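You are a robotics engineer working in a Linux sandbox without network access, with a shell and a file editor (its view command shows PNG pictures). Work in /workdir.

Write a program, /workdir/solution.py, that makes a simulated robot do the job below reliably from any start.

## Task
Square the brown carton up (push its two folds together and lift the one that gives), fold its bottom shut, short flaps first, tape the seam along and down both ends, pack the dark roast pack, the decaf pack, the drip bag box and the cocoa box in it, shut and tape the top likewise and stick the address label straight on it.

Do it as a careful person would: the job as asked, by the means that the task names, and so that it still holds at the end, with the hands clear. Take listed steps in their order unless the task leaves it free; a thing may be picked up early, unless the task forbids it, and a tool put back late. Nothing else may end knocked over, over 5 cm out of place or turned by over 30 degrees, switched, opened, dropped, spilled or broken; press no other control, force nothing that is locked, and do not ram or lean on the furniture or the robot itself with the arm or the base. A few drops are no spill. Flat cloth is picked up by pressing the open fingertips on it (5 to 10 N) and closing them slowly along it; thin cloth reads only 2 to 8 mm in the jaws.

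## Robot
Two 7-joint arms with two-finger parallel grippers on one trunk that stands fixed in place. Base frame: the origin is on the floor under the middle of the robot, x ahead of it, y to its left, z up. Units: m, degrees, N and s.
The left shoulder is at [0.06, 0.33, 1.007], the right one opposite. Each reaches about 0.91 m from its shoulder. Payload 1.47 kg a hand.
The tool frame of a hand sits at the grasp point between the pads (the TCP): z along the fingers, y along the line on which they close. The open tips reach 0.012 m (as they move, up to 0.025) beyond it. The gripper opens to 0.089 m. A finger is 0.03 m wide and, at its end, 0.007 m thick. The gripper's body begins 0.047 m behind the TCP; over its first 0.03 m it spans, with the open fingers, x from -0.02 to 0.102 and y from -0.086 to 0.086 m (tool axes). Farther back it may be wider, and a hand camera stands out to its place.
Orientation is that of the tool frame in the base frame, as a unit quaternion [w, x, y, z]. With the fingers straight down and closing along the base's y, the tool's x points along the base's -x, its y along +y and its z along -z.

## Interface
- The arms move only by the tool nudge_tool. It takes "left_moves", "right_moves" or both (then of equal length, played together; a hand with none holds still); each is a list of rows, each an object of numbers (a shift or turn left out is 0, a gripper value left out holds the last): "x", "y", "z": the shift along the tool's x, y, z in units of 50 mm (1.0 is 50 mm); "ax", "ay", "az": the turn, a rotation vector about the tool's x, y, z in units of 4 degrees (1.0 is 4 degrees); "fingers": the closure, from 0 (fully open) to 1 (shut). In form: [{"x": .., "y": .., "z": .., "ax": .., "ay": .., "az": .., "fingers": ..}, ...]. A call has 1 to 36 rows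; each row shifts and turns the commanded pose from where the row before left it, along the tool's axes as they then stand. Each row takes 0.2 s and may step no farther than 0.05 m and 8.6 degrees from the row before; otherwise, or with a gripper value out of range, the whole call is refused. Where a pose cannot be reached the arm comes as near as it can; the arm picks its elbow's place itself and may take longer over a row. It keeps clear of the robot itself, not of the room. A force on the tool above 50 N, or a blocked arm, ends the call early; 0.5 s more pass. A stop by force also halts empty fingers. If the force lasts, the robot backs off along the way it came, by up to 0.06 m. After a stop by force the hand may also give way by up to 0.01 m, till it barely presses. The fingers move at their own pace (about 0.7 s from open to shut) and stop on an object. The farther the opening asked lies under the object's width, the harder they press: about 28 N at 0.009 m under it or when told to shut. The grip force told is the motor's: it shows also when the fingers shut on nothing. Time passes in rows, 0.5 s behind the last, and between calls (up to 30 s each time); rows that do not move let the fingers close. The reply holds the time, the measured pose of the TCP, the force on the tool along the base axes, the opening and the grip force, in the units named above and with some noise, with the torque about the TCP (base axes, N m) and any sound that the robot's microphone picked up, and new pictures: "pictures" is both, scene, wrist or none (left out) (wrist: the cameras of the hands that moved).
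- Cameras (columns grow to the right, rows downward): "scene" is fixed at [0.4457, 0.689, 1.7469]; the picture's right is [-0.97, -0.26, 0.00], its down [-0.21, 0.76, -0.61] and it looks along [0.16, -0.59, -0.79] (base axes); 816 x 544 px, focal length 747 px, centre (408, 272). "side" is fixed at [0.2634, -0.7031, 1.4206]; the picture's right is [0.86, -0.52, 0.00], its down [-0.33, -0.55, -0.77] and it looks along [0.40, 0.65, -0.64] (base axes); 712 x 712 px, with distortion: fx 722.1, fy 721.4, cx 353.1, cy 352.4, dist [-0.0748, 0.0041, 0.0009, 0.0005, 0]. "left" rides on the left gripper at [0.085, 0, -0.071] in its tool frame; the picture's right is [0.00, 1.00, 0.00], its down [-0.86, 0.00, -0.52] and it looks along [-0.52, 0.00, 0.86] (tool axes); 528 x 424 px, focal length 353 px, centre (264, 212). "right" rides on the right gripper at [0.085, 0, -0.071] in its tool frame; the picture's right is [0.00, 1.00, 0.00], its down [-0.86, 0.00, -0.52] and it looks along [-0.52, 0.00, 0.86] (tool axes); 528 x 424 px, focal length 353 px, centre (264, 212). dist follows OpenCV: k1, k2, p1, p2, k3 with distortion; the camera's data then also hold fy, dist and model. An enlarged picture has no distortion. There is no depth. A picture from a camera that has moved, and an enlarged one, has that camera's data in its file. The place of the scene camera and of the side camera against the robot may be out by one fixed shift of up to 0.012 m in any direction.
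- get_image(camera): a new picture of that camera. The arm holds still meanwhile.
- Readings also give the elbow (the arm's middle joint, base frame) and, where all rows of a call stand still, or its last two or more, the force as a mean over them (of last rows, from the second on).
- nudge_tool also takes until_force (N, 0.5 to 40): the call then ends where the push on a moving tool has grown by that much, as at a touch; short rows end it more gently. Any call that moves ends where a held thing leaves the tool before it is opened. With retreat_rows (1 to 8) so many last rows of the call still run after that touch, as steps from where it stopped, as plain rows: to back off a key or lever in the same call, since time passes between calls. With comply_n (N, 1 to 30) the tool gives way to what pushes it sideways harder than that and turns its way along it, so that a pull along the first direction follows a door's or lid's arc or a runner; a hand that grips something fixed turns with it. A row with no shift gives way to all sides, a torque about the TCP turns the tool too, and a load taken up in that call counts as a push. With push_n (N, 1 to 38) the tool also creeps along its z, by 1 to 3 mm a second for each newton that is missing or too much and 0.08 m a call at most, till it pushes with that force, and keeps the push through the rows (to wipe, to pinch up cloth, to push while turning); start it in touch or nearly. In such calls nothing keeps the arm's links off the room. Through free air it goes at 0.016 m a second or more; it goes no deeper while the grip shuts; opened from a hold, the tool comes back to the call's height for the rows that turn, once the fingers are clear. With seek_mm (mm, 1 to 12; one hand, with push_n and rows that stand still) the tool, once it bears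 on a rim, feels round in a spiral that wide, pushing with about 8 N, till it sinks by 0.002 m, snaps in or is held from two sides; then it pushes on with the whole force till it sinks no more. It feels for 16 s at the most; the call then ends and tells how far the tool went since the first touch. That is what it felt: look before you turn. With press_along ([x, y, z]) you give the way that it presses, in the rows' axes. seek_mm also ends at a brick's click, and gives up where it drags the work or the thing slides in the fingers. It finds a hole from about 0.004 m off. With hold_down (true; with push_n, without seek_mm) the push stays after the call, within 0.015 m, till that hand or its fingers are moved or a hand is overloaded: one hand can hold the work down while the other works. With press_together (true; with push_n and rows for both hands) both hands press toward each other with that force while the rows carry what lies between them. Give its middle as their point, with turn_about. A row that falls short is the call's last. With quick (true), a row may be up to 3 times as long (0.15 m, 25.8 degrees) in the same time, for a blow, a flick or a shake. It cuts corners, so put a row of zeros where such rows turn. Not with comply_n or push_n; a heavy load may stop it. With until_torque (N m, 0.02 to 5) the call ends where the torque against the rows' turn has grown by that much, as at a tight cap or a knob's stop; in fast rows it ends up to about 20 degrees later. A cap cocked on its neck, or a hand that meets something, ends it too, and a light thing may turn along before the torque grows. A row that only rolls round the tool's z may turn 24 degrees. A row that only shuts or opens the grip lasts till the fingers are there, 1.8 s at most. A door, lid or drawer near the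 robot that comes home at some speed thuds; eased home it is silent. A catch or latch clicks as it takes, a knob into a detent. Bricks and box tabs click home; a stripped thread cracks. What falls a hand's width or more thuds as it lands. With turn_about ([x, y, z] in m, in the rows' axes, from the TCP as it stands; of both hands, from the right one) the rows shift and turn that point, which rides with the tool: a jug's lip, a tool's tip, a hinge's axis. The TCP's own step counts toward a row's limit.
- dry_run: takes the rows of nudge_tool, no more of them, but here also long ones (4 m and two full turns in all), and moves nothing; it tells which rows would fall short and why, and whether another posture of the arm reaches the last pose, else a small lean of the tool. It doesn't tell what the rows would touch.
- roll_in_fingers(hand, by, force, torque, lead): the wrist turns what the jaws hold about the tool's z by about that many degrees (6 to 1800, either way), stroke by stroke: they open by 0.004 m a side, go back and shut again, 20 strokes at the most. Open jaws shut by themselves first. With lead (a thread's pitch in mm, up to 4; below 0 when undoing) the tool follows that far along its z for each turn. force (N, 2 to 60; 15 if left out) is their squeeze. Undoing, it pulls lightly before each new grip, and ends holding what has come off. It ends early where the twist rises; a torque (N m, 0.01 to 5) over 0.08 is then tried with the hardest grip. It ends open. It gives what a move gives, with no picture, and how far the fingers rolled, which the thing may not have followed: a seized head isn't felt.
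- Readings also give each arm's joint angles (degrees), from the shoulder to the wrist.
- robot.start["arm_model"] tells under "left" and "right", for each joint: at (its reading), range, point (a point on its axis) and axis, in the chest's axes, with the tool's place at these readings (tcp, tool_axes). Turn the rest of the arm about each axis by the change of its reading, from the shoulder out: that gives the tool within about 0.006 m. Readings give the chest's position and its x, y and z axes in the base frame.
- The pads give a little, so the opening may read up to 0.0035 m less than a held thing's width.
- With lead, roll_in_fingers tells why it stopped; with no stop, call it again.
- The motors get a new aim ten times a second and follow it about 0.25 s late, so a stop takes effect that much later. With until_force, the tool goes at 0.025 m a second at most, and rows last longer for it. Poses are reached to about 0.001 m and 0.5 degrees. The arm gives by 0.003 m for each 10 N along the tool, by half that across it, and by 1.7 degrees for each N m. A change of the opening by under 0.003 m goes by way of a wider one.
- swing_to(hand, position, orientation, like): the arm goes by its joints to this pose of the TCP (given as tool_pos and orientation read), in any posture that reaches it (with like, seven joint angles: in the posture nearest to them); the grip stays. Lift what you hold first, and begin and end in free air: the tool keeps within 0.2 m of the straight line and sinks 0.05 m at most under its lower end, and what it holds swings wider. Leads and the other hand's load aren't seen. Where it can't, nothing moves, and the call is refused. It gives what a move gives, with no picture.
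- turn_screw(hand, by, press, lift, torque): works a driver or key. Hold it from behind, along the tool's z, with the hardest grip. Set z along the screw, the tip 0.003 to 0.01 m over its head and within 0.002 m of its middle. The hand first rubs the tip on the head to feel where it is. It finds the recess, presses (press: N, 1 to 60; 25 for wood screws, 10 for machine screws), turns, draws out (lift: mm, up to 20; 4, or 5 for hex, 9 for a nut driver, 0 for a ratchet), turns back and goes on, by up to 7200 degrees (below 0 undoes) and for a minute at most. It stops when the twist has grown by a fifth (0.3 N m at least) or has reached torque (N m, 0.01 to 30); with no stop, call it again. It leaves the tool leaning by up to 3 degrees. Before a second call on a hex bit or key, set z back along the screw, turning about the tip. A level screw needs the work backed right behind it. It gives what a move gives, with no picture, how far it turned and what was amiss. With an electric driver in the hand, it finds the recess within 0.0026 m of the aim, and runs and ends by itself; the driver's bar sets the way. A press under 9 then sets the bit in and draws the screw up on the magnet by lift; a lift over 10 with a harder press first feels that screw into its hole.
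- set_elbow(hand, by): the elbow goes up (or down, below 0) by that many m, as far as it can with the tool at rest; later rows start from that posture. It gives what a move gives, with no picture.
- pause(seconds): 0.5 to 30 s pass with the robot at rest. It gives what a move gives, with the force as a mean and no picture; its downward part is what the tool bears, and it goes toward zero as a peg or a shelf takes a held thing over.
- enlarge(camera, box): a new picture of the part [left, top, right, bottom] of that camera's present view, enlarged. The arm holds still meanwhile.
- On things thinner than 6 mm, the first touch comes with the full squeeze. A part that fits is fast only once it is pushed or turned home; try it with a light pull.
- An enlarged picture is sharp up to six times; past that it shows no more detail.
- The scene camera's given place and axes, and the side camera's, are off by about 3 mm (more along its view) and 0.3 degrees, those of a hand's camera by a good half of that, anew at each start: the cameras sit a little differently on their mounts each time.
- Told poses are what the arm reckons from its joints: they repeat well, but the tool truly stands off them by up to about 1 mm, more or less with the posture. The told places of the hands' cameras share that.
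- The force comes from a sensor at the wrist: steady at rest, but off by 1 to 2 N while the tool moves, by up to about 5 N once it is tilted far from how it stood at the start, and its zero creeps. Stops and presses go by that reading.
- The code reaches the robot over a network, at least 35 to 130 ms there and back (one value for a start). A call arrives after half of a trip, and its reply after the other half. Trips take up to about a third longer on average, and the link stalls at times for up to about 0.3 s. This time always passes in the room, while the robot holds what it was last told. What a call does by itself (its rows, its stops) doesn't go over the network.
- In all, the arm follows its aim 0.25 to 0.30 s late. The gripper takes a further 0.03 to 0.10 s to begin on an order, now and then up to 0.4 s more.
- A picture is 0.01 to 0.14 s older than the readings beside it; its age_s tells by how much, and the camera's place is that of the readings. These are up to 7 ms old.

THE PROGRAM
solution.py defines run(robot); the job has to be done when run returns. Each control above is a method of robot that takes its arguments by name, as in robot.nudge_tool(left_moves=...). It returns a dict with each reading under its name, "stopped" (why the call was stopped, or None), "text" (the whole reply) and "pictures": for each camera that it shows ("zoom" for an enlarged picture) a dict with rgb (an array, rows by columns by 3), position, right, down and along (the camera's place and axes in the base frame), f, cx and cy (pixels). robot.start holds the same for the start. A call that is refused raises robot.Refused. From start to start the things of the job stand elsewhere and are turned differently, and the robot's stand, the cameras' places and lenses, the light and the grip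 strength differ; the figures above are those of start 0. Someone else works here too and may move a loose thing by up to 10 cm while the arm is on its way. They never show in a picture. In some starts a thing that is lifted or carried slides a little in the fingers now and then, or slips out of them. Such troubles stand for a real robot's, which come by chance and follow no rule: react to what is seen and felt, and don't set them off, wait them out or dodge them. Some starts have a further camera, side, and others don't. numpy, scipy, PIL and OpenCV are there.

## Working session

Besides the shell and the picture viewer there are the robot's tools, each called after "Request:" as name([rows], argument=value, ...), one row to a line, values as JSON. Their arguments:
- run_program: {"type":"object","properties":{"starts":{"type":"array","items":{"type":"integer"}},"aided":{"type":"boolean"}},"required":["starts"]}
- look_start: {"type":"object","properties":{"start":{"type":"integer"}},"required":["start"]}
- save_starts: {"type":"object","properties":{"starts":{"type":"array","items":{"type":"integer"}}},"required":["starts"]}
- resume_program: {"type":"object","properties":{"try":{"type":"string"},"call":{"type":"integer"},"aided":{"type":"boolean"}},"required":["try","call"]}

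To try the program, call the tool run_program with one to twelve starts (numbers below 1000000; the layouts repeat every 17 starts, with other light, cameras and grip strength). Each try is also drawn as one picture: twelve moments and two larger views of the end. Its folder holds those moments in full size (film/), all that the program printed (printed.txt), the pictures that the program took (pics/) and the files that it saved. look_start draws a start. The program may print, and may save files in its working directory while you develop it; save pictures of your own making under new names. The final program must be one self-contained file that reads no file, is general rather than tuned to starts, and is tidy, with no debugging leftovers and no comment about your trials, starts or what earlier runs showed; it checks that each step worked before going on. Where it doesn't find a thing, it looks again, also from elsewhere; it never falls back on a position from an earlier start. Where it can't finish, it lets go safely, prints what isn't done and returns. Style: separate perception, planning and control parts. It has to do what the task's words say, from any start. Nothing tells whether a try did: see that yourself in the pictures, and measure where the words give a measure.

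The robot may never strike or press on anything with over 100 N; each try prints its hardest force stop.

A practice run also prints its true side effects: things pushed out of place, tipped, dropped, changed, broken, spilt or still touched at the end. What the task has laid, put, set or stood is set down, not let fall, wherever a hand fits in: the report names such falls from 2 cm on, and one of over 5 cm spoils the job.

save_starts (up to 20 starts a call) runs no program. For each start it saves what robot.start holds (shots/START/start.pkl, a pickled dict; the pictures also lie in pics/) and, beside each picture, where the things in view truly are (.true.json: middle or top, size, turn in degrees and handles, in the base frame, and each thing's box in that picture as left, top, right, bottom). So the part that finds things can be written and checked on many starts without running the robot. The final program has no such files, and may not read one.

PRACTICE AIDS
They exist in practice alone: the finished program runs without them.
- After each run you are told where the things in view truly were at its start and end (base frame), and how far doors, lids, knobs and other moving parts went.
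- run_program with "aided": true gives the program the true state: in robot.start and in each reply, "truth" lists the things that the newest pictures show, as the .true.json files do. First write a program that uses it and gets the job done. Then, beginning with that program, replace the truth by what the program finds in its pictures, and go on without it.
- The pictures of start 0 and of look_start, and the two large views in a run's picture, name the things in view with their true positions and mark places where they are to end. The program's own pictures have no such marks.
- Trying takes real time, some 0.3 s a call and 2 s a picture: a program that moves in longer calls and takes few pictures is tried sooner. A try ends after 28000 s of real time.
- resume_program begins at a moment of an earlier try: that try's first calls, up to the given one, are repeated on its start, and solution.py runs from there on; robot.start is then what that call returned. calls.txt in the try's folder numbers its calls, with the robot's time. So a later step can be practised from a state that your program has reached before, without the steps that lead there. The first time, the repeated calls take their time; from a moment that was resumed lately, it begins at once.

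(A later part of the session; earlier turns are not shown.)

```bash
cd /workdir && sed -n 345,460p src/e_job.py
```

```text
        arms.go('left', shifted(short_flaps_hold(box, 0.12), 0.12 * Y), short_flaps_hold(box, 0.12), width=FULL_WIDTH)
        arms.go('left', *[short_flaps_hold(box, height) for height in sweep(0.12, -0.008, 0.013)])
        self.fold_long_flap('right')
        arms.go('left', short_flaps_hold(box, 0.03), short_flaps_hold(box, 0.07), short_flaps_hold(box, 0.125))

    def crease_short_flap(self, end):
        arms, box = self.arms, self.scene.box
        arms.go('right', short_flap_pose(box, end, 0, 0.035))
        arms.settle('right')
        arms.go('right', short_flap_pose(box, end, 0, 0.011))
        arms.go('right', short_flap_pose(box, end, 0), step=0.004)
        arms.go('right', *[short_flap_pose(box, end, angle) for angle in sweep(0, CREASE, 5)])
        arms.go('right', *[short_flap_pose(box, end, angle, 0.003 + (CREASE - angle) * 0.0002)
                           for angle in sweep(CREASE, 50, 10)], short_flap_pose(box, end, 45, 0.05))

    def fold_long_flap(self, hand):
        arms, box = self.arms, self.scene.box
        arms.go(hand, long_flap_pose(box, hand, 0, 0.008))
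        if not arms.go(hand, *[long_flap_pose(box, hand, angle, -0.003) for angle in (0, 8, 16, 24)], guard=14):
            arms.go(hand, long_flap_pose(box, hand, 0, 0.02))
            raise Trouble('a long flap is jammed')
        arms.go(hand, *[long_flap_pose(box, hand, angle, -0.003) for angle in sweep(24, 90, 7)],
                long_flap_pose(box, hand, 90, -0.012), step=0.012)


class Fetching(Step):
    """Sees that the gun lies on its side plate in its own lane, and brings it there if it has fallen."""

    TRIES, LOOK_FIRST = 4, True

    def __init__(self, scene):
        super().__init__(scene, 'fetching the tape gun')
        self.path = None

    def act(self):
        arms, scene = self.arms, self.scene
        arms.home()
        gun = scene.see_fallen_gun()
        obstacles = [carton_block(scene.box), *scene.goods.values()]
        grasp = find_tail_grasp(gun, obstacles)
        if grasp is not None:
            self.path = laying_out(gun, grasp, gun_lane(scene.gun_place))
            self.lift(grasp)
            self.put_back()
        elif slide := find_gun_slide(gun, obstacles):
            arms.slide('right', *slide)
        else:
            raise Trouble('it cannot be reached')

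    def done(self):
        return self.scene.gun_is_handy()

    def lift(self, grasp):
        arms, way_up = self.arms, lifting_clear('right', grasp)
        arms.go('right', *turning('right', arms.aim['right'], way_up[-1]), *way_up[:0:-1], width=TAIL_OPENING)
        arms.settle('right')
        if not arms.go('right', way_up[0], grasp, guard=10) or not 0.016 < arms.grip('right', 0) < 0.036:
            arms.grip('right', TAIL_OPENING)
            raise Trouble('the fingers have missed the handle')
        arms.carrying['right'] = True
        arms.go('right', *way_up, step=0.02)

    def put_back(self):
        arms, lane = self.arms, gun_lane(self.scene.gun_place)
        if arms.aim['right'][0][1] > self.scene.box.point[1] - 0.15:
            over = raised('right', arms.aim['right'], self.scene.box.point[2] + RIM + TAIL_TO_NOSE)
            with suppress(OutOfReach):
                arms.go('right', over, raised('right', (self.path[0][0], over[1]), over[0][2]), step=0.02)
        arms.go('right', *turning('right', arms.aim['right'], self.path[0]), self.path[1], step=0.02, turn=6)
        arms.go('right', *self.path[2:], guard=20)
        arms.release('right', TAIL_OPENING)
        arms.shift('right', 0.01 * Z - 0.05 * lane.x, step=0.012)
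        arms.go('right', *lifting_clear('right', arms.aim['right']), self.path[0])
        arms.go('right', *turning('right', self.path[0], ready_pose('right')))
        arms.home('right')
        self.scene.gun = lane


class GunStep(Step):
    """A step in which the right hand carries the tape gun."""

    def put_back(self):
        self.return_gun()

    def take_gun(self):
        arms, scene, gun = self.arms, self.scene, self.scene.gun
        arms.go('right', gun_grasp(gun, 0.15), gun_grasp(gun, 0.07), width=GUN_OPENING)
        arms.settle('right')
        near = find_gun([scene.view('right')], gun)
        if near is None or near.gap_to(gun) > 0.012:
            raise Trouble('the gun is no longer where it was')
        scene.gun_place = scene.gun_place or gun
        if not arms.go('right', gun_grasp(gun), guard=12) or not 0.017 < arms.grip('right', 0) < 0.027:
            arms.grip('right', GUN_OPENING)
            raise Trouble('the fingers have missed the handle')
        arms.carrying['right'] = True
        arms.go('right', gun_grasp(gun, 0.02), gun_lifted(gun), step=0.02)

    def return_gun(self):
        arms, gun = self.arms, self.scene.gun_place
        if arms.aim['right'][0][2] > 1.05:
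            arms.go('right', GUN_RETURN)
        arms.go('right', gun_lifted(gun), gun_grasp(gun, 0.14))
        arms.go('right', gun_grasp(gun, 0.02), gun_grasp(gun, -0.001), guard=20)
        arms.release('right', GUN_OPENING)
        arms.go('right', gun_grasp(gun, 0.06), gun_grasp(gun, 0.15))
        self.scene.gun = gun
        arms.home('right')


class Tidying(GunStep):
    """Sees that the gun lies where it belongs, and carries it there if it does not."""

    NEEDED, LOOK_FIRST = False, True

    def act(self):
```

```bash
cd /workdir && cat src/c_plan.py
```

```text
# ----------------------------------------------------------------------------------------------
# Planning: poses (point, axes) of the hands and paths made of them
# ----------------------------------------------------------------------------------------------
# The carton is worked on with its seam aslant: so the gun meets both end walls nearly head-on,
# within reach of the right arm, and the left arm stays out of its way.
WORK_YAW = -42.0
WORK_PLAY = 0.035, 8                    # how far and by how much of a turn it may stand off
START_LEG, END_LEG = 0.048, 0.042       # how far down the end walls the roller goes
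SHOULDERS = {hand: np.array([0.06, 0.33 * SIDE[hand], 1.007]) for hand in HANDS}
READY_POSTURE = [0.0, -33.0, 0.0, 135.0, 0.0, 58.0, 0.0]        # joint angles of either arm
ELBOW_OUT_POSTURE = [-35.0, 40.0, 45.0, 80.0, 80.0, 35.0, 100.0]   # of the right arm, before taping


def work_place(label):
    """Where the carton stands: before the robot, with room for a good between it and the feeder."""
    return Place((0.608, np.clip(label.point[1] - 0.31, -0.072, -0.036), TABLE), WORK_YAW)


def is_near(place, other, gap, turn):
    return place.gap_to(other) < gap and abs(wrap(place.yaw - other.yaw)) < turn


def leaning(toward=0.0, tilt=0.0, camera=0.0):
    """Fingers down with the camera toward one azimuth, then the wrist leant toward another."""
    return rot(heading(toward + 90), tilt) @ frame(-Z, heading(camera))


def shifted(pose, shift):
    return pose[0] + shift, pose[1]


def closure(width):
    return float(np.clip(1 - width / FULL_WIDTH, 0, 1))


def stretch(hand, pose):
    """The share of the arm's reach that a pose takes."""
    x, y, z = (pose[0] - SHOULDERS[hand]) @ pose[1]
    return math.hypot(math.hypot(x, y) - 0.076, z - 0.247) / 0.648


def raised(hand, pose, height, reach=0.975):
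    """The pose moved up to a height, and leant toward the shoulder as far as the reach needs."""
    point = pose[0] * (1, 1, 0) + height * Z
    axis = heading(azimuth_of(SHOULDERS[hand] - point) + 90)
    poses = [(point, rot(axis, tilt) @ pose[1]) for tilt in range(0, 45, 3)]
    return next((pose for pose in poses if stretch(hand, pose) < reach), poses[-1])


def lifting_clear(hand, pose):
    """A path straight up from among the things."""
    heights = sweep(pose[0][2], max(pose[0][2] + 0.01, 1.10), 0.04)
    return [raised(hand, pose, height, 0.995) for height in heights]


def turning(hand, start, end):
    """A path between poses with the fingers down that does not wind the wrist up."""
    point = (start[0] + end[0]) / 2
    outward = azimuth_of(point - SHOULDERS[hand])
    camera = outward + sum(wrap(azimuth_of(pose[1][:, 0]) - outward) for pose in (start, end)) / 2
    return [raised(hand, (point, leaning(camera=camera)), point[2]), end]


def ready_pose(hand):
    return np.array([0.45, 0.30 * SIDE[hand], 1.08]), leaning(180, 20)


def viewing(eye, target, up=Z):
    """The pose that puts a hand's camera at eye, looking at target."""
    along, down = frame(np.subtract(target, eye), -up).T[[2, 0]]
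    axes = Rotation.from_matrix(np.column_stack([np.cross(down, along), down, along]) @ CAMERA_AXES.T).as_matrix()
    return eye - axes @ CAMERA_POINT, axes


def table_view(hand, aside=0.25):
    """A hand's camera high over its half of the table; the fingers hide only the table's edge."""
    return viewing(np.array([0.44, aside * SIDE[hand], 1.29]), (0.60, aside * SIDE[hand], TABLE), X)


def table_views(*hands, asides=(0.25, 0.45, 0.12)):
    return [{hand: table_view(hand, aside) for hand in hands} for aside in asides]


def close_view(hand, point):
    """A hand's camera nearly over a point, higher than the carton."""
    outward = unit((point - SHOULDERS[hand]) * (1, 1, 0))
    back = max(0.03, np.linalg.norm((point - SHOULDERS[hand])[:2]) - 0.62)
    eye = (point - back * outward) * (1, 1, 0) + 1.15 * Z
    return viewing(eye, point - 0.02 * outward, outward)


def tape_views(box):
    """Each hand's camera looks at one end wall."""
    return {'left': viewing(box.at(-0.30, 0.06, 0.30), box.at(-0.13, 0, 0)),
            'right': viewing(box.at(0.22, -0.22, 0.30), box.at(0.11, 0, 0))}


def carton_view(hand, point):
    """A hand's camera looks down at the carton from its own side, over the fingers."""
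    eye = np.array([0.41, point[1] + 0.24 * SIDE[hand], point[2] + 0.41])
    return viewing(eye, point + (eye - point) * (0.3, 0.3, 0) - 0.04 * Z, point - eye + Z)


def touching(point, normal, axes):
    """Shut fingertips, centred over point, just touch the face that has this outward normal."""
    middle = axes[:, 2] * TIP
    return point - middle + normal * ((middle - TIP_CORNERS @ axes.T) @ normal).max(), axes


def pivoting(point, normal, axes):
    """The foremost corner of the shut fingertips is at point."""
    corners = TIP_CORNERS[:4] @ axes.T
    return point - corners[np.argmin(corners @ normal)], axes


# Squaring up. The hinge is the crease on the table between the flat carton's two lower walls.

FOLD_HEIGHT = {'left': 0.0032, 'right': 0.010}       # where a fingertip bites into its fold
SQUEEZE, OVERBEND = 0.022, 134


def hinge_of_flat(flat):
    return Place(flat.at(0, (SHORT - LONG) / 2) * (1, 1, 0) + TABLE * Z, flat.yaw)


def hinge_of_tube(tube, angle):
    return Place(tube.at(0, (SHORT - LONG * cos(angle)) / 2) * (1, 1, 0) + TABLE * Z, tube.yaw)


def tube_on(hinge):
    return Place(hinge.at(0, -SHORT / 2, END), hinge.yaw)


def squaring_slide(hinge):
    """How far the carton is drawn to the left while it opens, to end before the robot."""
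    return float(np.clip(0.065 - hinge.point[1], 0.07, 0.17))


def fold_pose(hinge, hand, aside, height, tilt):
    axes = leaning(hinge.yaw + 90 * SIDE[hand], tilt, hinge.yaw)
    return hinge.at(0, aside, height + FOLD_HEIGHT[hand]) - axes @ (0, 0.006 * SIDE[hand], TIP), axes


def squeezing(hinge, gap, height=0.0):
    """The shut fingertips outside the two folds."""
    return {'left': fold_pose(hinge, 'left', LONG + gap, height, 12),
            'right': fold_pose(hinge, 'right', -SHORT - gap, height, 12)}


def unfolding(hinge, angle, slide):
    """The left fold is lifted by angle while it stays pushed toward the right one."""
    along, across = ramp(angle, (6, 0.022), (20, 0.0073), (80, 0.0073), (95, 0.0036)), ramp(angle, (0, 0), (20, 0.0014))
    inward = along * cos(angle) + across * sin(angle)
    down = max(0, along * sin(angle) - across * cos(angle)) * min(1, angle / 20) / 3
    aside = ramp(angle, (30, 0), (90, slide))
    return {'left': fold_pose(hinge, 'left', aside + LONG * cos(angle) - inward, LONG * sin(angle) - down,
                              ramp(angle, (20, 12), (90, 45))),
            'right': fold_pose(hinge, 'right', aside - SHORT + max(0, inward), ramp(angle, (20, 0), (80, 0.002)),
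                               ramp(angle, (20, 12), (80, 42)))}


def bending(hinge, angle, radius=0.2, gap=0.004):
    """The left fingertips on the left wall, which stands at this angle."""
    return fold_pose(hinge, 'left', radius * cos(angle) + gap * sin(angle), radius * sin(angle) - gap * cos(angle), 45)


def beside_wall(hinge, angle):
    point, axes = bending(hinge, angle)
    return raised('left', (point + 0.07 * Y - 0.02 * X, axes), point[2] + 0.08)


# Carrying the carton between both hands

CLAMP_ROLL = 15     # of the right hand, so that its wrist can turn the carton right over


def clamp_poses(box, gap, grip):
    """The open right hand square on one long wall and the left fingertip as a pivot opposite it."""
    axes = box.axes @ rot(Y, CLAMP_ROLL) @ frame(Y, -Z)
    right = box.at(grip[0], -FLANK - gap - tip_length(FULL_WIDTH), grip[1]), axes
    toward = 90 + ramp(box.yaw, (-47, -8), (-15, 0))
    left = pivoting(box.at(grip[0], FLANK + gap, grip[1]), box.y, leaning(toward, 57, toward - 90))
    return {'left': left, 'right': right}


def clamp_approach(box, grip):
    """Where the hands come from, and go to, over the things on the table."""
    poses = clamp_poses(box, 0.02, grip)
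    return {'left': shifted(poses['left'], 0.08 * (Y + Z) - 0.03 * X),
            'right': shifted(poses['right'], 0.10 * Z - 0.02 * box.y)}


def resting_height(pitch, bottom):
    """How high the middle of a carton on the table is; bottom is how far that end stands out."""
    upright = cos(pitch)
    return TABLE + END * abs(sin(pitch)) + (RIM * upright if upright > 0 else -bottom * upright)


def set_down(place):
    return place.lifted(resting_height(place.pitch, LID) - 0.001 - place.point[2])


def stand_up_path(tube, work):
    """From lying on a short wall to standing bottom-up at the work place, just off the table."""
    path = []
    for t in sweep(0, 1, 1 / 18):
        point = tube.point + t * (work.point - tube.point) * X
        point[2] = resting_height(90 * t - 90, RIM) + ramp(t, (0, 0.015), (0.3, 0.03), (1, 0.055))
        path.append(Place(point, tube.yaw, 90 * t - 90))
    start, end = path[-1].point, work.point + (RIM + 0.055) * Z
    return path + [Place(start + min(1, 1.6 * t) * (end - start), tube.yaw + t * (work.yaw - tube.yaw))
                   for t in sweep(0, 1, 1 / 12)]


def turn_over_path(box, work):
    """From bottom-up to upright at the work place, just off the table."""
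    path = []
    for t in sweep(0, 1, 1 / 36):
        point = box.point + min(1, 3 * t) * (work.point - box.point) - 0.04 * sin(180 * t) * box.x
        point[2] = resting_height(-180 * t, LID) + ramp(t, (0, 0.02), (0.1, 0.05))
        path.append(Place(point, box.yaw + min(1, 3 * t) * (work.yaw - box.yaw), -180 * t))
    return path


# Folding and holding the flaps

CREASE, SEAM_HOLD_WIDTH = 97, 0.066     # how far a short flap is bent; the jaws astride the seam


def short_flap_pose(box, end, angle, lift=0.0):
    """The right fingertips bear down on the edge of a short flap that is folded by angle."""
    inward = -end * box.x
    along, outer = Z * cos(angle) + inward * sin(angle), Z * sin(angle) - inward * cos(angle)
    axes = leaning(box.yaw - 90, ramp(angle, (25, 20), (80, 5)), box.yaw)
    edge = (box.at(end * LONG / 2, 0, SHORT_HINGE) + along * (FLAP - ramp(angle, (50, 0), (95, 0.006)))
            + outer * CARD * min(1, 0.5 + angle / 10) + inward * ramp(angle, (0, 0), (5, 0.0015), (25, 0)))
    press = ramp(angle, (20, 0.007), (45, 0.0035), (90, 0.0023))
    return edge + (lift - press) * Z - axes @ (0, -0.006 * np.sign(axes[2, 1]), TIP), axes


def short_flaps_hold(box, height):
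    """The open left hand bridges both short flaps, beside the right long flap's sweep."""
    axes = leaning(box.yaw + 180, ramp(height, (0.0, 0), (0.04, 4), (0.07, 10), (0.12, 16)), box.yaw + 90)
    along = ramp(height, (0.02, -0.015), (0.06, -0.002))
    return box.at(along, 0.03, SHORT_HINGE + CARD + height) - axes[:, 2] * tip_length(FULL_WIDTH), axes


def flap_hand(box, hand):
    return leaning(90, 45, 0) if hand == 'left' else leaning(box.yaw - 90, 45, box.yaw)


def long_flap_pose(box, hand, angle, gap):
    """A hand's fingertips over the outer face of its long flap, which is folded by angle."""
    inward, along = -SIDE[hand] * box.y, -0.03 if hand == 'left' else 0.0
    up, outer = Z * cos(angle) + inward * sin(angle), Z * sin(angle) - inward * cos(angle)
    point = box.at(along, SIDE[hand] * SHORT / 2, LONG_HINGE) + up * ramp(angle, (40, 0.073), (90, 0.055))
    return touching(point + outer * (CARD + gap), outer, flap_hand(box, hand))


def beside_long_flap(box, hand):
    return shifted(long_flap_pose(box, hand, 0, 0.05 if hand == 'left' else 0.09), 0.06 * Z)


def seam_hold(box, height):
    """The half-open left hand astride the seam, on the half that the gun comes to last."""
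    axes = leaning(box.yaw + 180, 25, box.yaw)
    return box.at(-0.05, 0, LID + height + 0.016 * sin(25)) - axes[:, 2] * tip_length(SEAM_HOLD_WIDTH), axes


def flank_hold(box, height):
    """The shut left hand on the left long flap, clear of the gun's track."""
    return touching(box.at(-0.03, 0.072, LID + height), Z, flap_hand(box, 'left'))


# The tape gun

GUN_OPENING = 0.055
GUN_WAYPOINT = np.array([0.65, -0.40, 1.09]), leaning(-115, 40, -10)
GUN_RETURN = np.array([0.66, -0.38, 1.12]), leaning(-125, 48, -10)

# The gun is straightened where the right TCP gets to this place, with its side plate on the left fingertips.
STRAIGHT = Place((0.70, -0.19, 1.22), 70)
GUN_HANGING = STRAIGHT.at(-0.15), frame(STRAIGHT.x, -Z)
GUN_STOP = touching(STRAIGHT.at(GUN_MIDDLE + GUN_GRIP[2] - TABLE, 0.012, -0.10), STRAIGHT.x, frame(heading(-85), X))


def gun_grasp(gun, height=0.0):
    """The hand round the gun's handle, leant toward its tail as far as the reach needs."""
    poses = [(gun.at(*GUN_GRIP) + TIP * (cos(tilt) - 1) * Z / 2, leaning(gun.yaw + 180, tilt, gun.yaw))
             for tilt in range(0, 36, 3)]
    grasp = next((pose for pose in poses if stretch('right', shifted(pose, 0.02 * Z)) < 0.987), poses[-1])
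    poses = [shifted(grasp, height * Z - back * gun.x) for back in np.linspace(0, height, 11)]
    return next((pose for pose in poses if stretch('right', pose) < 0.987), poses[-1])


def gun_lifted(gun):
    return shifted(gun_grasp(gun, 0.2), -0.05 * gun.x)


class Track:
    """The right hand's poses that lead the gun's roller up one end wall, along the seam and down
    the other. Depth is how far the roller is aimed into the card; swing leans the gun toward the
    start wall."""

    START_SWING, END_SWING = 62, -72

    def __init__(self, box):
        self.box, self.roller = box, (GUN_ROLLER - GUN_GRIP) * (1, -1, -1)

    def lengthen(self, early):
        """Allow for a roller that has met the start wall sooner than planned."""
        self.roller[0] += early / sin(self.START_SWING)

    def pose(self, x, z, swing):
        axes = self.box.axes @ rot(Y, swing) @ frame(Y, -Z)
        return self.box.at(x, 0, z) - axes @ self.roller, axes

    def above(self):
        return self.pose(0.05, LID + 0.12, 0)

    def before(self):
        return self.pose(END + 0.045, LID + 0.08, 35)

    def after(self):
        return self.pose(-END - 0.06, LID + 0.05, -10)

    def start_wall(self, down, depth):
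        return self.pose(END + ROLLER_RADIUS - depth, LID - down, self.START_SWING)

    def top(self, x, depth):
        return self.pose(x, LID + ROLLER_RADIUS - depth, 0)

    def end_wall(self, down, depth, swing=None):
        swing = ramp(down, (0.006, -56), (0.016, self.END_SWING)) if swing is None else swing
        return self.pose(-END - ROLLER_RADIUS + depth, LID - down, swing)

    def corner(self, side, rise, depth, swing):
        radius = ROLLER_RADIUS + 0.003 - depth
        return self.pose(side * (END - 0.003 + radius * cos(rise)), LID - 0.003 + radius * sin(rise), swing)

    def first_corner(self, wall_depth, top_depth):
        return [self.corner(1, rise, ramp(rise, (0, wall_depth), (30, top_depth)),
                            ramp(rise, (15, self.START_SWING), (90, 10))) for rise in sweep(0, 90, 10)]

    def second_corner(self, top_depth, wall_depth):
        return [self.corner(-1, rise, ramp(rise, (45, wall_depth), (90, top_depth)),
                            ramp(rise, (0, -50), (45, -20), (90, 0))) for rise in sweep(90, 0, 10)]


# The goods: where they may lie, how they are slid aside and how they are picked up

BACK_OF_TABLE = Block.standing((1.08, 0.0), 0, (0.4, 2.0, 0.4))      # where the leaflet stands


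def hand_points(pose, width):
    """Points all over a hand."""
    half = width / 2
    parts = [((-0.037, -0.052, -0.19), (0.037, 0.052, -0.047)), ((-0.058, -0.03, -0.12), (0.108, 0.03, -0.066)),
             ((-0.018, -0.055 - 0.36 * width, -0.09), (0.018, 0.055 + 0.36 * width, -0.05))]
    for side in (-1, 1):
        parts += [((-0.016, side * half, -0.012), (0.016, side * (half + 0.013), tip_length(width))),
                  ((-0.018, side * half, -0.05), (0.018, side * (half + 0.024), -0.012))]
    points = np.concatenate([np.stack(np.meshgrid(*np.linspace(low, high, 5).T), -1).reshape(-1, 3) for low, high in parts])
    return pose[0] + points @ pose[1].T


def fits(hand, pose, width, obstacles, margin=0.005):
    """The arm reaches the pose, its wrist is not wound up, and the hand touches nothing."""
    outward = azimuth_of(pose[0] - SHOULDERS[hand])
    if stretch(hand, pose) > 0.994 or abs(wrap(azimuth_of(pose[1][:, 0]) - outward)) > 135:
        return False
    points = hand_points(pose, width)
    return all(block.distance(points) > margin for block in obstacles)


def share_out(goods):
    """The hand for each good: the left one takes the two that lie on the left."""
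    names = sorted(goods, key=lambda name: -goods[name].point[1])
    return dict(zip(names, ('left', 'left', 'right', 'right')))


def carton_block(box):
    return Block.standing(box.point, box.yaw, (2 * END, 2 * FLANK, box.point[2] + RIM - TABLE))


def feeder_block(label):
    return Block.standing(label.at(0.028), label.yaw, (0.12, 0.12, FEEDER_TOP - TABLE))


def label_block(label):
    return Block.standing(label.point, label.yaw, (LABEL_LENGTH, LABEL_WIDTH, FEEDER_TOP + 0.003 - TABLE))


def gun_blocks(gun):
    return [Block.standing(gun.at(-0.12, -0.026), gun.yaw, (0.14, 0.025, 0.045)),
            Block.standing(gun.at(0.032, -0.008), gun.yaw, (0.175, 0.126, 0.058))]


def work_room(flat, work, gun):
    """The parts of the table that must be free to square up and turn the carton and to take the gun."""
    return [Block.standing(flat.point, flat.yaw, (0.06, LONG + SHORT + 0.10, 0.1)),
            Block.standing(gun.at(*GUN_GRIP), gun.yaw, (0.05, 0.10, 0.1)),
            Block.standing(work.point, work.yaw, (2 * END + 0.08, 2 * FLANK + 0.08, 0.1)),
            Block.standing(work.at(0, -0.2), work.yaw, (0.21, 0.3, 0.1))]


STACK_GRIP, STACK_GAP = 0.041, 0.007      # from the carton's middle: a packing hand, a good's inner end
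GOOD_GRIP_DEPTH, GOOD_GRIP_PLAY = 0.008, 0.016


def good_grasp(good, camera):
    """The hand over the good, with its camera toward one end: the hand's back then clears the carton."""
    offset = good.size[0] / 2 + STACK_GAP - STACK_GRIP
    point = good.point + offset * heading(camera) + (good.size[2] / 2 - GOOD_GRIP_DEPTH) * Z
    return point, leaning(camera=camera)


def find_grasp(hand, good, obstacles):
    """A free grasp from which the good can be lifted straight up, or None."""
    if any(good.clearance(block) < 0.002 for block in obstacles if block.top > good.top + 0.02):
        return None
    outward = azimuth_of(good.point - SHOULDERS[hand])
    for camera in sorted((good.yaw, good.yaw + 180), key=lambda azimuth: abs(wrap(azimuth - outward))):
        if fits(hand, good_grasp(good, camera), good.size[1] + GOOD_GRIP_PLAY, obstacles + [BACK_OF_TABLE]):
            return good_grasp(good, camera)
    return None


def find_slide(hand, good, in_the_way, obstacles, acceptable):
    """The shortest slide over the table to an acceptable place: the pose of shut fingertips on
    the good's top and their shift, or None."""
    inward = azimuth_of(SHOULDERS[hand] - good.point)
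    presses = [touching(good.at(z=good.size[2] / 2), Z, leaning(toward, tilt, inward + 180))
               for toward, tilt in ((inward, 0), (inward, 20), (inward, 38), (90 * SIDE[hand], 25))]
    presses = [pose for pose in presses if fits(hand, pose, 0, obstacles)]
    near = [(block, min(0.008, good.clearance(block) - 0.001)) for block in in_the_way]
    directions = list(range(0, 360, 15))
    for length in sweep(0.01, 0.3, 0.01):
        found = []
        for direction in directions[:]:
            shift = length * heading(direction)
            there = good.moved(shift)
            if any(there.clearance(block) < least for block, least in near):
                directions.remove(direction)
            elif (there.outline()[:, 0].min() > TABLE_EDGE + 0.002 and abs(there.point[1]) < 0.5
                  and acceptable(there) and acceptable(good.moved(shift * (1 + 0.012 / length)))):
                found += [(min(there.clearance(block) for block in obstacles), pose, shift * (1 + 0.008 / length))
                          for pose in presses if fits(hand, shifted(pose, shift), 0, obstacles)][:1]
        if found:
            return max(found, key=lambda option: option[0])[1:]
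    return None


def find_clearing(hand, good, solid, label, flat, work, room):
    """A slide that takes a good out of the work room, if possible to where it can be picked up."""
    obstacles = solid + [label_block(label)]
    later = obstacles + [carton_block(Place(work.point + LID * Z, work.yaw))]

    def outside(there):
        return all(there.clearance(block) > 0 for block in room)

    def handy(there):
        return outside(there) and find_grasp(hand, there, later) is not None

    in_the_way = solid + [flat, BACK_OF_TABLE]
    return (find_slide(hand, good, in_the_way, obstacles, handy)
            or find_slide(hand, good, in_the_way, obstacles, outside))


def carton_floor(box):
    return box.point[2] - SHORT_HINGE + CARD / 2


def good_in_stack(box, hand, good, packed):
    """Where a hand sets a good down: each hand has one end of the carton, and the good's x, like
    the hand's camera, points to the other end."""
    good = Block.standing(box.at(-SIDE[hand] * (good.size[0] / 2 + STACK_GAP)), box.yaw + 90 - 90 * SIDE[hand], good.size)
    below = [other.top for other in packed
             if good.clearance(Block.standing(other.point, other.yaw, other.size - (0.024, 0.01, 0))) < 0]
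    return good.moved((max(below + [carton_floor(box)]) - TABLE) * Z)


def stack_entry(box, hand, good):
    """The hand comes down clear of the end wall, and then moves toward it."""
    return shifted(good_grasp(good, good.yaw), SIDE[hand] * 0.018 * box.x)


# A fallen gun is taken by its tail, hangs nose down, and is laid out anew in its own lane

GUN_TAIL, TAIL_OPENING = np.array([-0.16, GUN_GRIP[1], 0.0]), 0.066
GUN_NOSE, TAIL_TO_NOSE = 0.118, 0.29


def in_lane(gun, place):
    return abs((gun.point - place.point) @ place.y) < 0.06 and abs(wrap(gun.yaw - place.yaw)) < 30


def on_edge(gun):
    return abs(gun.z[2]) < 0.7


def roll_block(gun):
    return Block(gun.point, gun.yaw, (0.09, 0.09, 2 * (gun.point[2] - TABLE)))


def find_tail_grasp(gun, obstacles):
    """The squarest and most upright free grasp across the end of the handle, or None."""
    tail, along = gun.at(*GUN_TAIL), azimuth_of(gun.z if on_edge(gun) else gun.y) + 90
    turns = product(range(-30, 31, 15), range(-45, 46, 9), (0, 180))
    for twist, tilt, about in sorted(turns, key=lambda turn: 2 * abs(turn[0]) + abs(turn[1])):
        axes = leaning(along + twist, tilt, along + twist + about)
        back = max(0, TABLE + 0.003 - hand_points((tail, axes), 0.03)[:, 2].min()) / cos(tilt)
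        grasp = tail - back * axes[:, 2], axes
        if back < 0.021 and fits('right', grasp, TAIL_OPENING, obstacles + [roll_block(gun)]):
            return grasp
    return None


def find_gun_slide(gun, obstacles):
    """A slide by its roll that frees the gun's tail and keeps its nose on the table, or None."""
    def free(roll):
        there = Place(roll.point, gun.yaw, gun.pitch, gun.roll)
        return there.at(GUN_NOSE)[0] > TABLE_EDGE and find_tail_grasp(there, obstacles) is not None

    return find_slide('right', roll_block(gun), obstacles, obstacles, free)


def gun_lane(place):
    """Where a fetched gun is laid: in line with its place, near the robot, and a little aslant so
    that the wrist can take it either way round."""
    point = place.at((0.69 - place.point[0]) / place.x[0])
    return Place(point, max(place.yaw, azimuth_of(point + GUN_TAIL[0] * X - SHOULDERS['right']) + 22, 4))


def laying_out(gun, grasp, lane):
    """From hanging over the lane, the tail comes down round the nose. The hand is turned so that
    the side plate ends underneath; a gun held by its flanks is tipped toward the plate."""
    outward = grasp[1][:, 1] @ (gun.z if on_edge(gun) else -gun.y) > 0
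    rest, tip, aside = (0.075, -40, -0.04) if on_edge(gun) else (0.04, 0, 0)
    nose = lane.at(GUN_NOSE, GUN_TAIL[1] + aside, TABLE - GUN_MIDDLE)
    camera = lane.yaw + (0 if outward else 180)
    path = [(Place(nose, lane.yaw, slope).at(-TAIL_TO_NOSE, 0, rest),
             rot(lane.x, ramp(slope, (0, tip), (25, 0))) @
             leaning(lane.yaw + 180, ramp(slope, (0, 0), (50, 55), (78, 32)), camera)) for slope in sweep(84, 0, 6)]
    return [(lane.at(-0.08) * (1, 1, 0) + 1.12 * Z, leaning(camera=camera)), shifted(path[0], 0.05 * Z)] + path


# The label is pinched by the end that overhangs the feeder, and goes on the left flap

LABEL_PINCH, LABEL_ASIDE = 0.017, 0.045
LABEL_WAYPOINT = np.array([0.60, 0.34, 1.02]), leaning(180, 70)


def label_hold(label, tilt, ahead=0.0, height=0.0):
    """The left fingertips round the near end of a label that lies at this place."""
    axes = frame(label.x * cos(tilt) - Z * sin(tilt), -label.y)
    return label.at(LABEL_PINCH - LABEL_LENGTH / 2 + ahead, 0, height) - TIP * axes[:, 2], axes


def label_spot(box):
    return Place(box.at(0, LABEL_ASIDE, LID), box.yaw)


def label_laying(spot, height):
    """The label's far end rests where it belongs while its near end is held at this height."""
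    free = LABEL_LENGTH - LABEL_PINCH
    ahead = free - math.sqrt(free ** 2 - min(height, 0.05) ** 2)
    return label_hold(spot, ramp(height, (0.012, 27), (0.05, 20)), ahead, height)


def label_dab(spot, x, y, height):
    return touching(spot.at(x, y, height), Z, leaning(spot.yaw - 90, 15, spot.yaw + 90))
```

```bash
cd /workdir && cat src/a_geom.py src/d_ctrl.py src/dev.py src/x13.py
```

```text
"""Erect a carton, tape its bottom, pack four goods in it, tape its top and label it.

The parts, in order: measures and geometry, perception, planning, control, looking, and the job.
Lengths are in metres, angles in degrees, forces in newtons, and places in the base frame.
"""
import math
import re
from contextlib import suppress
from copy import copy
from functools import partial
from itertools import product

import cv2
import numpy as np
from scipy.optimize import least_squares
from scipy.spatial.transform import Rotation

# ----------------------------------------------------------------------------------------------
# Measures and geometry
# ----------------------------------------------------------------------------------------------
X, Y, Z = np.eye(3)
SIGNS = np.array([[i, j, k] for i in (-1, 1) for j in (-1, 1) for k in (-1, 1)])
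RING = np.array([[-1, -1, 0], [1, -1, 0], [1, 1, 0], [-1, 1, 0]])
HANDS = ('left', 'right')
SIDE = {'left': 1, 'right': -1}
TABLE, TABLE_EDGE = 0.74, 0.49

LONG, SHORT, FLAP, CARD = 0.22, 0.19, 0.095, 0.0035     # inner wall lengths, flap depth, thickness
LONG_HINGE, SHORT_HINGE = 0.056, 0.052                  # heights of the flaps' creases over mid-wall
END, FLANK = LONG / 2 + CARD, SHORT / 2 + CARD          # outer faces, from the carton's middle
LID, RIM = LONG_HINGE + CARD / 2, LONG_HINGE + FLAP     # a shut and an open end, from the middle

GOODS = {'dark roast pack': (0.100, 0.055, 0.044), 'decaf pack': (0.100, 0.055, 0.044),
         'drip bag box': (0.085, 0.055, 0.040), 'cocoa box': (0.075, 0.050, 0.042)}
LABEL_LENGTH, LABEL_WIDTH, FEEDER_TOP = 0.110, 0.092, 0.815

# The gun's frame lies in the axis of its roll: x toward the nose, z up as it lies.
GUN_GRIP = np.array([-0.079, -0.026, 0.006])
GUN_ROLLER = np.array([0.106, -0.059, 0.001])
GUN_MIDDLE, ROLLER_RADIUS = TABLE + 0.029, 0.012

FULL_WIDTH, TIP = 0.0888, 0.0245                        # open jaws; shut fingertips beyond the TCP
TIP_CORNERS = np.array([[i * x, j * y, z] for x, y, z in ((0.016, 0.006, TIP), (0.008, 0.013, 0.015))
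                        for i in (-1, 1) for j in (-1, 1)])
CAMERA_POINT = np.array([0.085, 0.0, -0.071])           # a hand's camera, in the tool frame
CAMERA_AXES = np.array([[0.0, 1.0, 0.0], [-0.855, 0.0, -0.519], [-0.519, 0.0, 0.855]]).T


class Trouble(Exception):
    """A step did not go as it should."""


class OutOfReach(Trouble):
    """An arm has fallen short of its pose."""


def cos(degrees):
    return math.cos(math.radians(degrees))


def sin(degrees):
    return math.sin(math.radians(degrees))


def unit(v):
    return np.asarray(v, float) / np.linalg.norm(v)


def wrap(degrees, period=360):
    return (degrees + period / 2) % period - period / 2


def heading(azimuth):
    return np.array([cos(azimuth), sin(azimuth), 0.0])


def azimuth_of(v):
    return math.degrees(math.atan2(v[1], v[0]))


def rot(axis, degrees):
    return Rotation.from_rotvec(unit(axis) * math.radians(degrees)).as_matrix()


def frame(z, x):
    """The axes (as columns) with this z and with x as near as can be to the one given."""
    z = unit(z)
    x = unit(x - z * (x @ z))
    return np.column_stack([x, np.cross(z, x), z])


def ramp(value, *knots):
    """The piecewise straight function through the (input, output) knots."""
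    return float(np.interp(value, *zip(*knots)))


def sweep(start, end, step):
    """Values after start up to end, no farther apart than step."""
    return np.linspace(start, end, 1 + max(1, math.ceil(abs(end - start) / step)))[1:]


def tip_length(width):
    """How far the fingertips reach beyond the TCP at this opening."""
    return TIP + 0.070 * width - 2.364 * width ** 2


class Place:
    """Where a thing is: a point of it and its axes, turned by yaw, pitched about y, rolled about x."""

    def __init__(self, point, yaw, pitch=0.0, roll=0.0):
        self.point, self.yaw, self.pitch, self.roll = np.array(point, float), float(yaw), float(pitch), roll
        self.axes = Rotation.from_euler('ZYX', (yaw, pitch, roll), degrees=True).as_matrix()
        self.x, self.y, self.z = self.axes.T

    def at(self, x=0.0, y=0.0, z=0.0):
        return self.point + self.axes @ (x, y, z)

    def lifted(self, height):
        return Place(self.point + height * Z, self.yaw, self.pitch)

    def gap_to(self, other):
        return float(np.linalg.norm((self.point - other.point)[:2]))


class Block(Place):
    """A box round a place, of this length, width and height."""

    def __init__(self, point, yaw, size):
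        super().__init__(point, yaw)
        self.size = np.array(size, float)
        self.top = self.point[2] + self.size[2] / 2

    @classmethod
    def standing(cls, point, yaw, size):
        return cls((point[0], point[1], TABLE + size[2] / 2), yaw, size)

    def moved(self, shift):
        return Block(self.point + shift, self.yaw, self.size)

    def corners(self):
        return self.point + (SIGNS * self.size / 2) @ self.axes.T

    def outline(self):
        """Points round its foot."""
        edges = np.concatenate([np.linspace(a, b, 8, endpoint=False) for a, b in zip(RING, np.roll(RING, -1, 0))])
        return self.point * (1, 1, 0) + (edges * self.size / 2) @ self.axes.T + (TABLE + 0.003) * Z

    def distance(self, points):
        """How far the nearest of the points stays from it."""
        return float((np.abs((points - self.point) @ self.axes) - self.size / 2).max(-1).min())

    def clearance(self, other):
        return min(self.distance(other.outline()), other.distance(self.outline()))


# ----------------------------------------------------------------------------------------------
# Control
# ----------------------------------------------------------------------------------------------
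STIFFNESS = 1150.0      # N/m, of a hand that is aimed into something firm


class Arms:
    """Moves the hands along paths given in the base frame and keeps the newest readings."""

    def __init__(self, robot):
        self.robot, self.readings, self.sounds = robot, robot.start, ''
        self.aim = {hand: self.pose(hand) for hand in HANDS}
        self.carrying = dict.fromkeys(HANDS, False)

    def pose(self, hand):
        w, x, y, z = self.readings[hand + '_orientation']
        return np.array(self.readings[hand + '_tool_pos']), Rotation.from_quat([x, y, z, w]).as_matrix()

    def force(self, hand):
        return np.array(self.readings[hand + '_wrist_force'])

    def squeeze(self, along):
        """The mean push on the two hands from something between them, with the sensors' offsets."""
        return (self.force('left') - self.force('right')) @ along / 2

    def width(self, hand):
        return self.readings[hand + '_width']

    def rebase(self, *hands):
        """Count further moves from the measured pose."""
        for hand in hands or HANDS:
            self.aim[hand] = self.pose(hand)

    def settle(self, *hands):
        """Come to rest in free air and take out the arm's sag and drift."""
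        self.wait(0.5)
        self.rebase(*hands)

    def _call(self, control, **arguments):
        try:
            self.readings = getattr(self.robot, control)(**arguments)
        except self.robot.Refused as refusal:
            raise Trouble('the robot refused a move: %s' % refusal) from refusal
        self.sounds += ' %s' % self.readings.get('heard', '')
        return self.readings

    def _cut_up(self, paths, step, turn):
        """The paths in equal numbers of poses that are each one row apart."""
        poses = {hand: [self.aim[hand]] for hand in paths}
        for goals in zip(*paths.values()):
            legs = {hand: (*poses[hand][-1], goal[0] - poses[hand][-1][0],
                           Rotation.from_matrix(poses[hand][-1][1].T @ goal[1]).as_rotvec())
                    for hand, goal in zip(paths, goals)}
            count = max(max(np.linalg.norm(shift) / step, math.degrees(np.linalg.norm(spin)) / turn)
                        for _, _, shift, spin in legs.values())
            for hand, (point, axes, shift, spin) in legs.items():
                poses[hand] += [(point + t * shift, axes @ Rotation.from_rotvec(t * spin).as_matrix())
                                for t in sweep(0, 1, 1 / max(count - 1e-3, 1))]
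        return {hand: poses[hand][1:] for hand in paths}

    @staticmethod
    def _row(before, after):
        shift = before[1].T @ (after[0] - before[0]) / 0.05
        spin = np.degrees(Rotation.from_matrix(before[1].T @ after[1]).as_rotvec()) / 4
        return dict(zip(('x', 'y', 'z', 'ax', 'ay', 'az'), map(float, (*shift, *spin))))

    def move(self, paths, step=0.04, turn=8.0, widths=None, guard=None):
        """Play paths ({hand: [pose, ...]}) together. With guard, stop and return False where the
        push grows by that force."""
        poses = self._cut_up(paths, step, turn)
        widths = widths or {}
        while any(poses.values()):
            call = {} if guard is None else {'until_force': guard}
            for hand, path in poses.items():
                rows = [self._row(*pair) for pair in zip([self.aim[hand]] + path, path[:36])]
                if hand in widths:
                    rows[0]['fingers'] = closure(widths[hand])
                call[hand + '_moves'] = rows
            stopped = self._call('nudge_tool', **call)['stopped'] or ''
            if any('out of reach' in key for key in self.readings):
                self.rebase(*poses)
                raise OutOfReach('a pose is out of reach')
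            if not stopped:
                self.aim.update({hand: path[:36][-1] for hand, path in poses.items()})
                poses = {hand: path[36:] for hand, path in poses.items()}
                continue
            aims = dict(self.aim)
            self.rebase()
            if 'left the tool' in stopped:
                poses = self._cut_up(self._rest(stopped, poses, aims), step, turn)
            elif guard is not None and 'limit' not in stopped and 'blocked' not in stopped:
                return False
            else:
                raise Trouble('the arm was ' + stopped.split(';')[0])
        return True

    def _rest(self, stopped, poses, aims):
        """A call has stopped because something has left a hand. Where the hand only pressed on it,
        gives the paths to go on with; a stop also slackens the other hand, which is aimed anew."""
        row, hand = re.search(r'row (\d+) \((\w+) hand', stopped).groups()
        if self.carrying[hand]:
            self.carrying[hand] = False
            raise Trouble('it has slipped out of the fingers')
        count = max(map(len, poses.values()))
        return {hand: poses.get(hand, [aims[hand]] * count)[min(int(row), count - 1):] for hand in HANDS}

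    def go(self, hand, *path, width=None, **options):
        return self.move({hand: path}, widths=None if width is None else {hand: width}, **options)

    def go_both(self, *path, **options):
        """Like go, for a path of {hand: pose}."""
        return self.move({hand: [poses[hand] for poses in path] for hand in path[0]}, **options)

    def shift(self, hand, shift, **options):
        return self.go(hand, shifted(self.aim[hand], shift), **options)

    def feel(self, hand, pose_at, normal, depth, deepest, force):
        """Go to ever deeper poses until a face pushes back; gives that depth and the push."""
        free = self.force(hand)
        while depth <= deepest:
            self.go(hand, pose_at(depth), step=0.005)
            push = (self.force(hand) - free) @ normal
            if push > force:
                return depth, push
            depth += 0.003
        raise Trouble('the %s hand has met nothing' % hand)

    def slide(self, hand, press, shift):
        """Draw a thing over the table with the shut fingertips, which touch its top at press."""
        self.go(hand, raised(hand, press, 1.02), shifted(press, 0.03 * Z), width=0)
        self.settle(hand)
        depth, push = self.feel(hand, lambda depth: shifted(press, -depth * Z), Z, -0.002, 0.02, 2.0)
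        bearing = shifted(press, -(depth + (6.5 - push) / STIFFNESS) * Z)
        self.go(hand, bearing, bearing, shifted(bearing, shift), step=0.008)
        self.go(hand, shifted(press, shift + 0.012 * Z), step=0.008)
        self.go(hand, raised(hand, shifted(press, shift), 1.02))

    def set_elbow(self, hand, height):
        self._call('set_elbow', hand=hand, by=float(height - self.readings[hand + '_elbow'][2]))
        self.rebase(hand)

    def grip(self, hand, width):
        self._call('nudge_tool', **{hand + '_moves': [{'fingers': closure(width)}]})
        return self.width(hand)

    def release(self, hand, width):
        self.carrying[hand] = False
        self.grip(hand, width)

    def wait(self, seconds):
        self._call('pause', seconds=seconds)

    def swing(self, hand, pose, angles):
        """Go through free air to a pose, in the posture nearest to these joint angles."""
        x, y, z, w = map(float, Rotation.from_matrix(pose[1]).as_quat())
        self._call('swing_to', hand=hand, position=pose[0].tolist(), orientation=[w, x, y, z], like=angles)
        self.rebase(hand)

    def home(self, *hands):
        """Bring the hands from free air to their ready poses, and unwind the arms there."""
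        with suppress(OutOfReach):
            self.go_both({hand: ready_pose(hand) for hand in hands or HANDS})
        for hand in hands or HANDS:
            self.rebase(hand)
            if np.abs(np.subtract(self.readings[hand + '_joint angles'], READY_POSTURE)).max() > 25:
                self.swing(hand, ready_pose(hand), READY_POSTURE)

    def picture(self, camera):
        try:
            return self.robot.get_image(camera=camera)['pictures'][camera]
        except self.robot.Refused as refusal:
            raise Trouble('there is no picture: %s' % refusal) from refusal


# ---- development overlay
import time,builtins,pickle,traceback
_LOGF=open('log.txt','w')
def log(*a): builtins.print(*a,file=_LOGF,flush=True)
def print(*a): log('PRINT',*a); builtins.print('[%d]'%LOG['n'],*a)
np.set_printoptions(precision=4, suppress=True, linewidth=200)
def fm(v,n): return '['+' '.join('%.*f'%(n,x) for x in v)+']'
T={}; LOG={'t0':time.time(),'n':0}
WATCH=list(GOODS)+['red tape gun','address label']
def _note(r):
    for t in r.get('truth',[]) or []:
        n=t['name'].replace('brown carton ',''); old=T.get(n); T[n]=dict(t,clock=LOG['n'])
        if old and n in WATCH and np.linalg.norm(np.subtract(t['centre'],old['centre']))>0.002:
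            log('      MOVED',n,fm(np.array(old['centre'])*1000,0),'->',fm(np.array(t['centre'])*1000,0),'yaw %.0f tilt %.0f'%(t['yaw'],t['tilt']),'since',old['clock'])
def cstate():
    if 'brown carton' not in T: return ''
    c=T['brown carton']
    return 'C%s y%.0f t%.0f '%(fm(np.array(c['centre'])*1000,0),c['yaw'],c['tilt'])+' '.join('%s=%.0f'%(''.join(w[0] for w in n.replace('back','k').split()[:2]),t['now']) for n,t in sorted(T.items()) if 'now' in t and n not in('left wall','back wall') and abs(t['now'])>2)
_call0=Arms._call
def _call(s,control,**a):
    r=_call0(s,control,**a); LOG['n']+=1; LOG['clock']=r['clock']
    hs=[h for h in HANDS if h+'_moves' in a or a.get('hand')==h]
    odd=' '.join('%s'%str(r[k])[:110] for k in r if 'reach' in k or k in('heard','stopped') and r[k])
    log('%d t%.1f/%.0f '%(LOG['n'],r['clock'],time.time()-LOG['t0'])+' | '.join('%s%s F%s w%.0f q%s'%(h[0],fm(s.pose(h)[0]*1000,0),fm(s.force(h),1),s.width(h)*1000,fm(r[h+'_joint angles'],0)) for h in hs),('!! '+odd) if odd else '')
    _note(r); c=cstate()
    if c!=LOG.get('c'): log('      ',c); LOG['c']=c
    return r
Arms._call=_call
def _pic(s,camera):
    r=s.robot.get_image(camera=camera); LOG['n']+=1; log(LOG['n'],'t%.1f/%.0f'%(s.readings['clock'],time.time()-LOG['t0']),'pic',camera,LOG.get('tag')); _note(r); log('      ',cstate()); p=r['pictures'][camera]
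    pickle.dump(dict(p,rgb=cv2.imencode('.png',np.ascontiguousarray(p['rgb']))[1],tag=LOG.get('tag'),camera=camera,truth=r.get('truth'),T=dict(T),clock=s.readings['clock'],width=s.readings.get(camera+'_width'),pose=s.pose(camera) if camera in HANDS else None),open('d_%03d_%s.pkl'%(LOG['n'],camera),'wb'))
    return p
Arms.picture=_pic
def _n(s,t,h='right'):
    a=s.arms; p,R=a.pose(h); q,Q=a.aim[h]
    log('      #',t,'dev',fm(Q.T@(p-q)*1000,1),fm(np.degrees(Rotation.from_matrix(Q.T@R).as_rotvec()),1),'tq',fm(R.T@a.readings[h+'_wrist_torque'],2),'el',fm(a.readings[h+'_elbow'],2))
Step.note=_n
def fresh(n,k=4): return n in T and T[n]['clock']>=LOG['n']-k
def true_carton(guess,shape):
    c=T['brown carton']; ang=[T[n]['now'] if n!='back wall' else 180-T[n]['now'] for n in('left wall','right wall','back wall') if fresh(n)]
    skew=(ang[0]-90) if ang else 0
    if shape is TUBE:
        yaw=wrap(c['yaw']+90,180); b=Place(np.array(c['centre'])-0.0968*heading(yaw+90),yaw,-90); b.point[2]=TABLE+END; b.skew=skew; return b
    yaw=WORK_YAW+wrap(c['yaw']-WORK_YAW,180); p=Place(c['centre'],yaw)
    if fresh('back wall'): m=(np.array(c['centre'])+np.array(T['back wall']['centre']))/2
    else: m=min((p.at(0,s*0.0968,0) for s in(-1,1)),key=lambda q:np.linalg.norm((q-guess.point)[:2]))
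    m[2]=shape.middle; b=Place(m,yaw); b.skew=skew; return b
_find_carton=find_carton; _best_fit=best_fit
def best_fit(fits,least):
    fits=list(fits); LOG['sup']=max([f[1] for f in fits],default=0); return _best_fit(fits,least)
def shape_name(shape): return 'TUBE' if shape is TUBE else next(o.name+'.'+n for o in(BOTTOM,TOP) for n,v in vars(o).items() if v is shape)
def find_carton(views,guesses):
    b=_find_carton(views,guesses)
    if b is None: print('   NO FIT',shape_name(guesses[0][0]),'sup %.2f'%LOG['sup']); return b
    if 'brown carton' not in T:
        log('   fit',shape_name(b.shape),fm(b.point*1000,0),'%.1f skew %.1f'%(b.yaw,b.skew),fm(b.flaps.values(),0),'sup %.2f'%LOG['sup']); return b
    t=true_carton(b,b.shape); e=t.axes.T@(b.point-t.point)*1000; ey=wrap(b.yaw-t.yaw,180)
    log('   fit err',shape_name(b.shape),fm(e,1),'%.1f'%ey,'skew %.1f/%.1f'%(b.skew,t.skew),fm(b.flaps.values(),0),'sup %.2f'%LOG['sup'])
    if np.linalg.norm(e)>6 or abs(ey)>3: print('   BAD FIT',shape_name(b.shape),fm(e,1),'%.1f'%ey,'sup %.2f'%LOG['sup'])
    return b
def _tagged(name,tag):
    f=getattr(Scene,name)
    def g(s,*a,**k):
        old=LOG.get('tag'); LOG['tag']=tag(*a); log('   >',LOG['tag'])
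        try: r=f(s,*a,**k)
        finally: LOG['tag']=old
        if isinstance(r,Place): log('   <',fm(r.point*1000,0),'%.1f'%r.yaw,'skew %.1f'%getattr(r,'skew',0),'z',fm(r.z,2),'sup %.2f'%LOG.get('sup',0))
        return r
    setattr(Scene,name,g)
_tagged('see_good',lambda n:'good '+n); _tagged('gun_is_handy',lambda:'gun'); _tagged('see_fallen_gun',lambda:'fallen'); _tagged('see_label',lambda:'label'); _tagged('see_flat',lambda:'flat'); _tagged('see_carton',lambda *g:'carton '+shape_name(g[0][0]))
_carry0=Step.carry_out
def _carry(s):
    LOG['tag']=s.text; log('=== STEP',s.text,'call',LOG['n']); d0=s.done
    def done():
        r=d0(); log('   done?',r)
        if not r and not s.LOOK_FIRST: print('   not done:',s.text)
        return r
    s.done=done
    return _carry0(s)
Step.carry_out=_carry
_let_go0=Step.let_go
def _let_go(s):
    s.arms.picture('scene'); return _let_go0(s)
Step.let_go=_let_go
_run0=run
def whole(robot):
    _note(robot.start); _run0(robot); print('t%.0f wall %.0f'%(LOG.get('clock',0),time.time()-LOG['t0']))
import random
INJ={'n':None,'rnd':random.Random(),'off':False,'rows':0}
def gun_truth():
    t=T['red tape gun']; return '%s yaw %.0f tilt %.0f'%(fm(np.array(t['centre'])*1000,0),t['yaw'],t['tilt'])
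_call1=Arms._call
def _call2(s,control,**a):
    if control=='nudge_tool' and 'right_moves' in a and s.carrying['right'] and INJ['n'] is not None and not INJ['off'] and LOG['tag'].startswith('tap'):
        n=len(a['right_moves']); INJ['rows']+=n
        if INJ['n']<n:
            k=INJ['n']; INJ['n']=None; a={m:[dict(r) for r in v[:k+3]] for m,v in a.items() if m.endswith('moves')}
            a['right_moves'][k]['fingers']=0.4
            _call1(s,control,**a); s.rebase(); s.carrying['right']=False; p=s.pose('right')[0]; s.grip('right',FULL_WIDTH); s.wait(2); s.picture('scene')
            print('DROP row',INJ['rows']-n+k,'from',fm(p*1000,0)); raise Trouble('injected')
        INJ['n']-=n
    return _call1(s,control,**a)
Arms._call=_call2
_act=Taping.act
def act(s):
    s.k=getattr(s,'k',0)+1; INJ['n']=INJ['rnd'].randint(5,INJ_MAX[s.k-1]) if s.k<=len(INJ_MAX) else None; INJ['rows']=0; INJ['off']=False; LOG['tag']=s.text
    try: _act(s)
    finally: INJ['n']=None
Taping.act=act
INJ_MAX=(85,170)
_take=GunStep.take_gun
def take(s): LOG['tag']=s.text; _take(s)
GunStep.take_gun=take
_sw=Arms.swing
def swing(s,hand,pose,angles):
    if angles is ELBOW_OUT_POSTURE: INJ['off']=True
    _sw(s,hand,pose,angles)
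Arms.swing=swing
_lv=Taping.leave_track
def lv(s): INJ['off']=False; _lv(s)
Taping.leave_track=lv
_ff=Scene.see_fallen_gun
def ff(s):
    g=_ff(s); print('  fallen',fm(g.at(-0.0355,-0.0085)*1000,0),'%.0f %.0f %.0f'%(g.yaw,g.pitch,g.roll),'| true',gun_truth()); return g
Scene.see_fallen_gun=ff
_pl=Placing.act
def pl(s): print('  placing from',fm(s.scene.box.point*1000,0),'%.0f'%s.scene.box.yaw); _pl(s)
Placing.act=pl
def run(robot): whole(robot)
```

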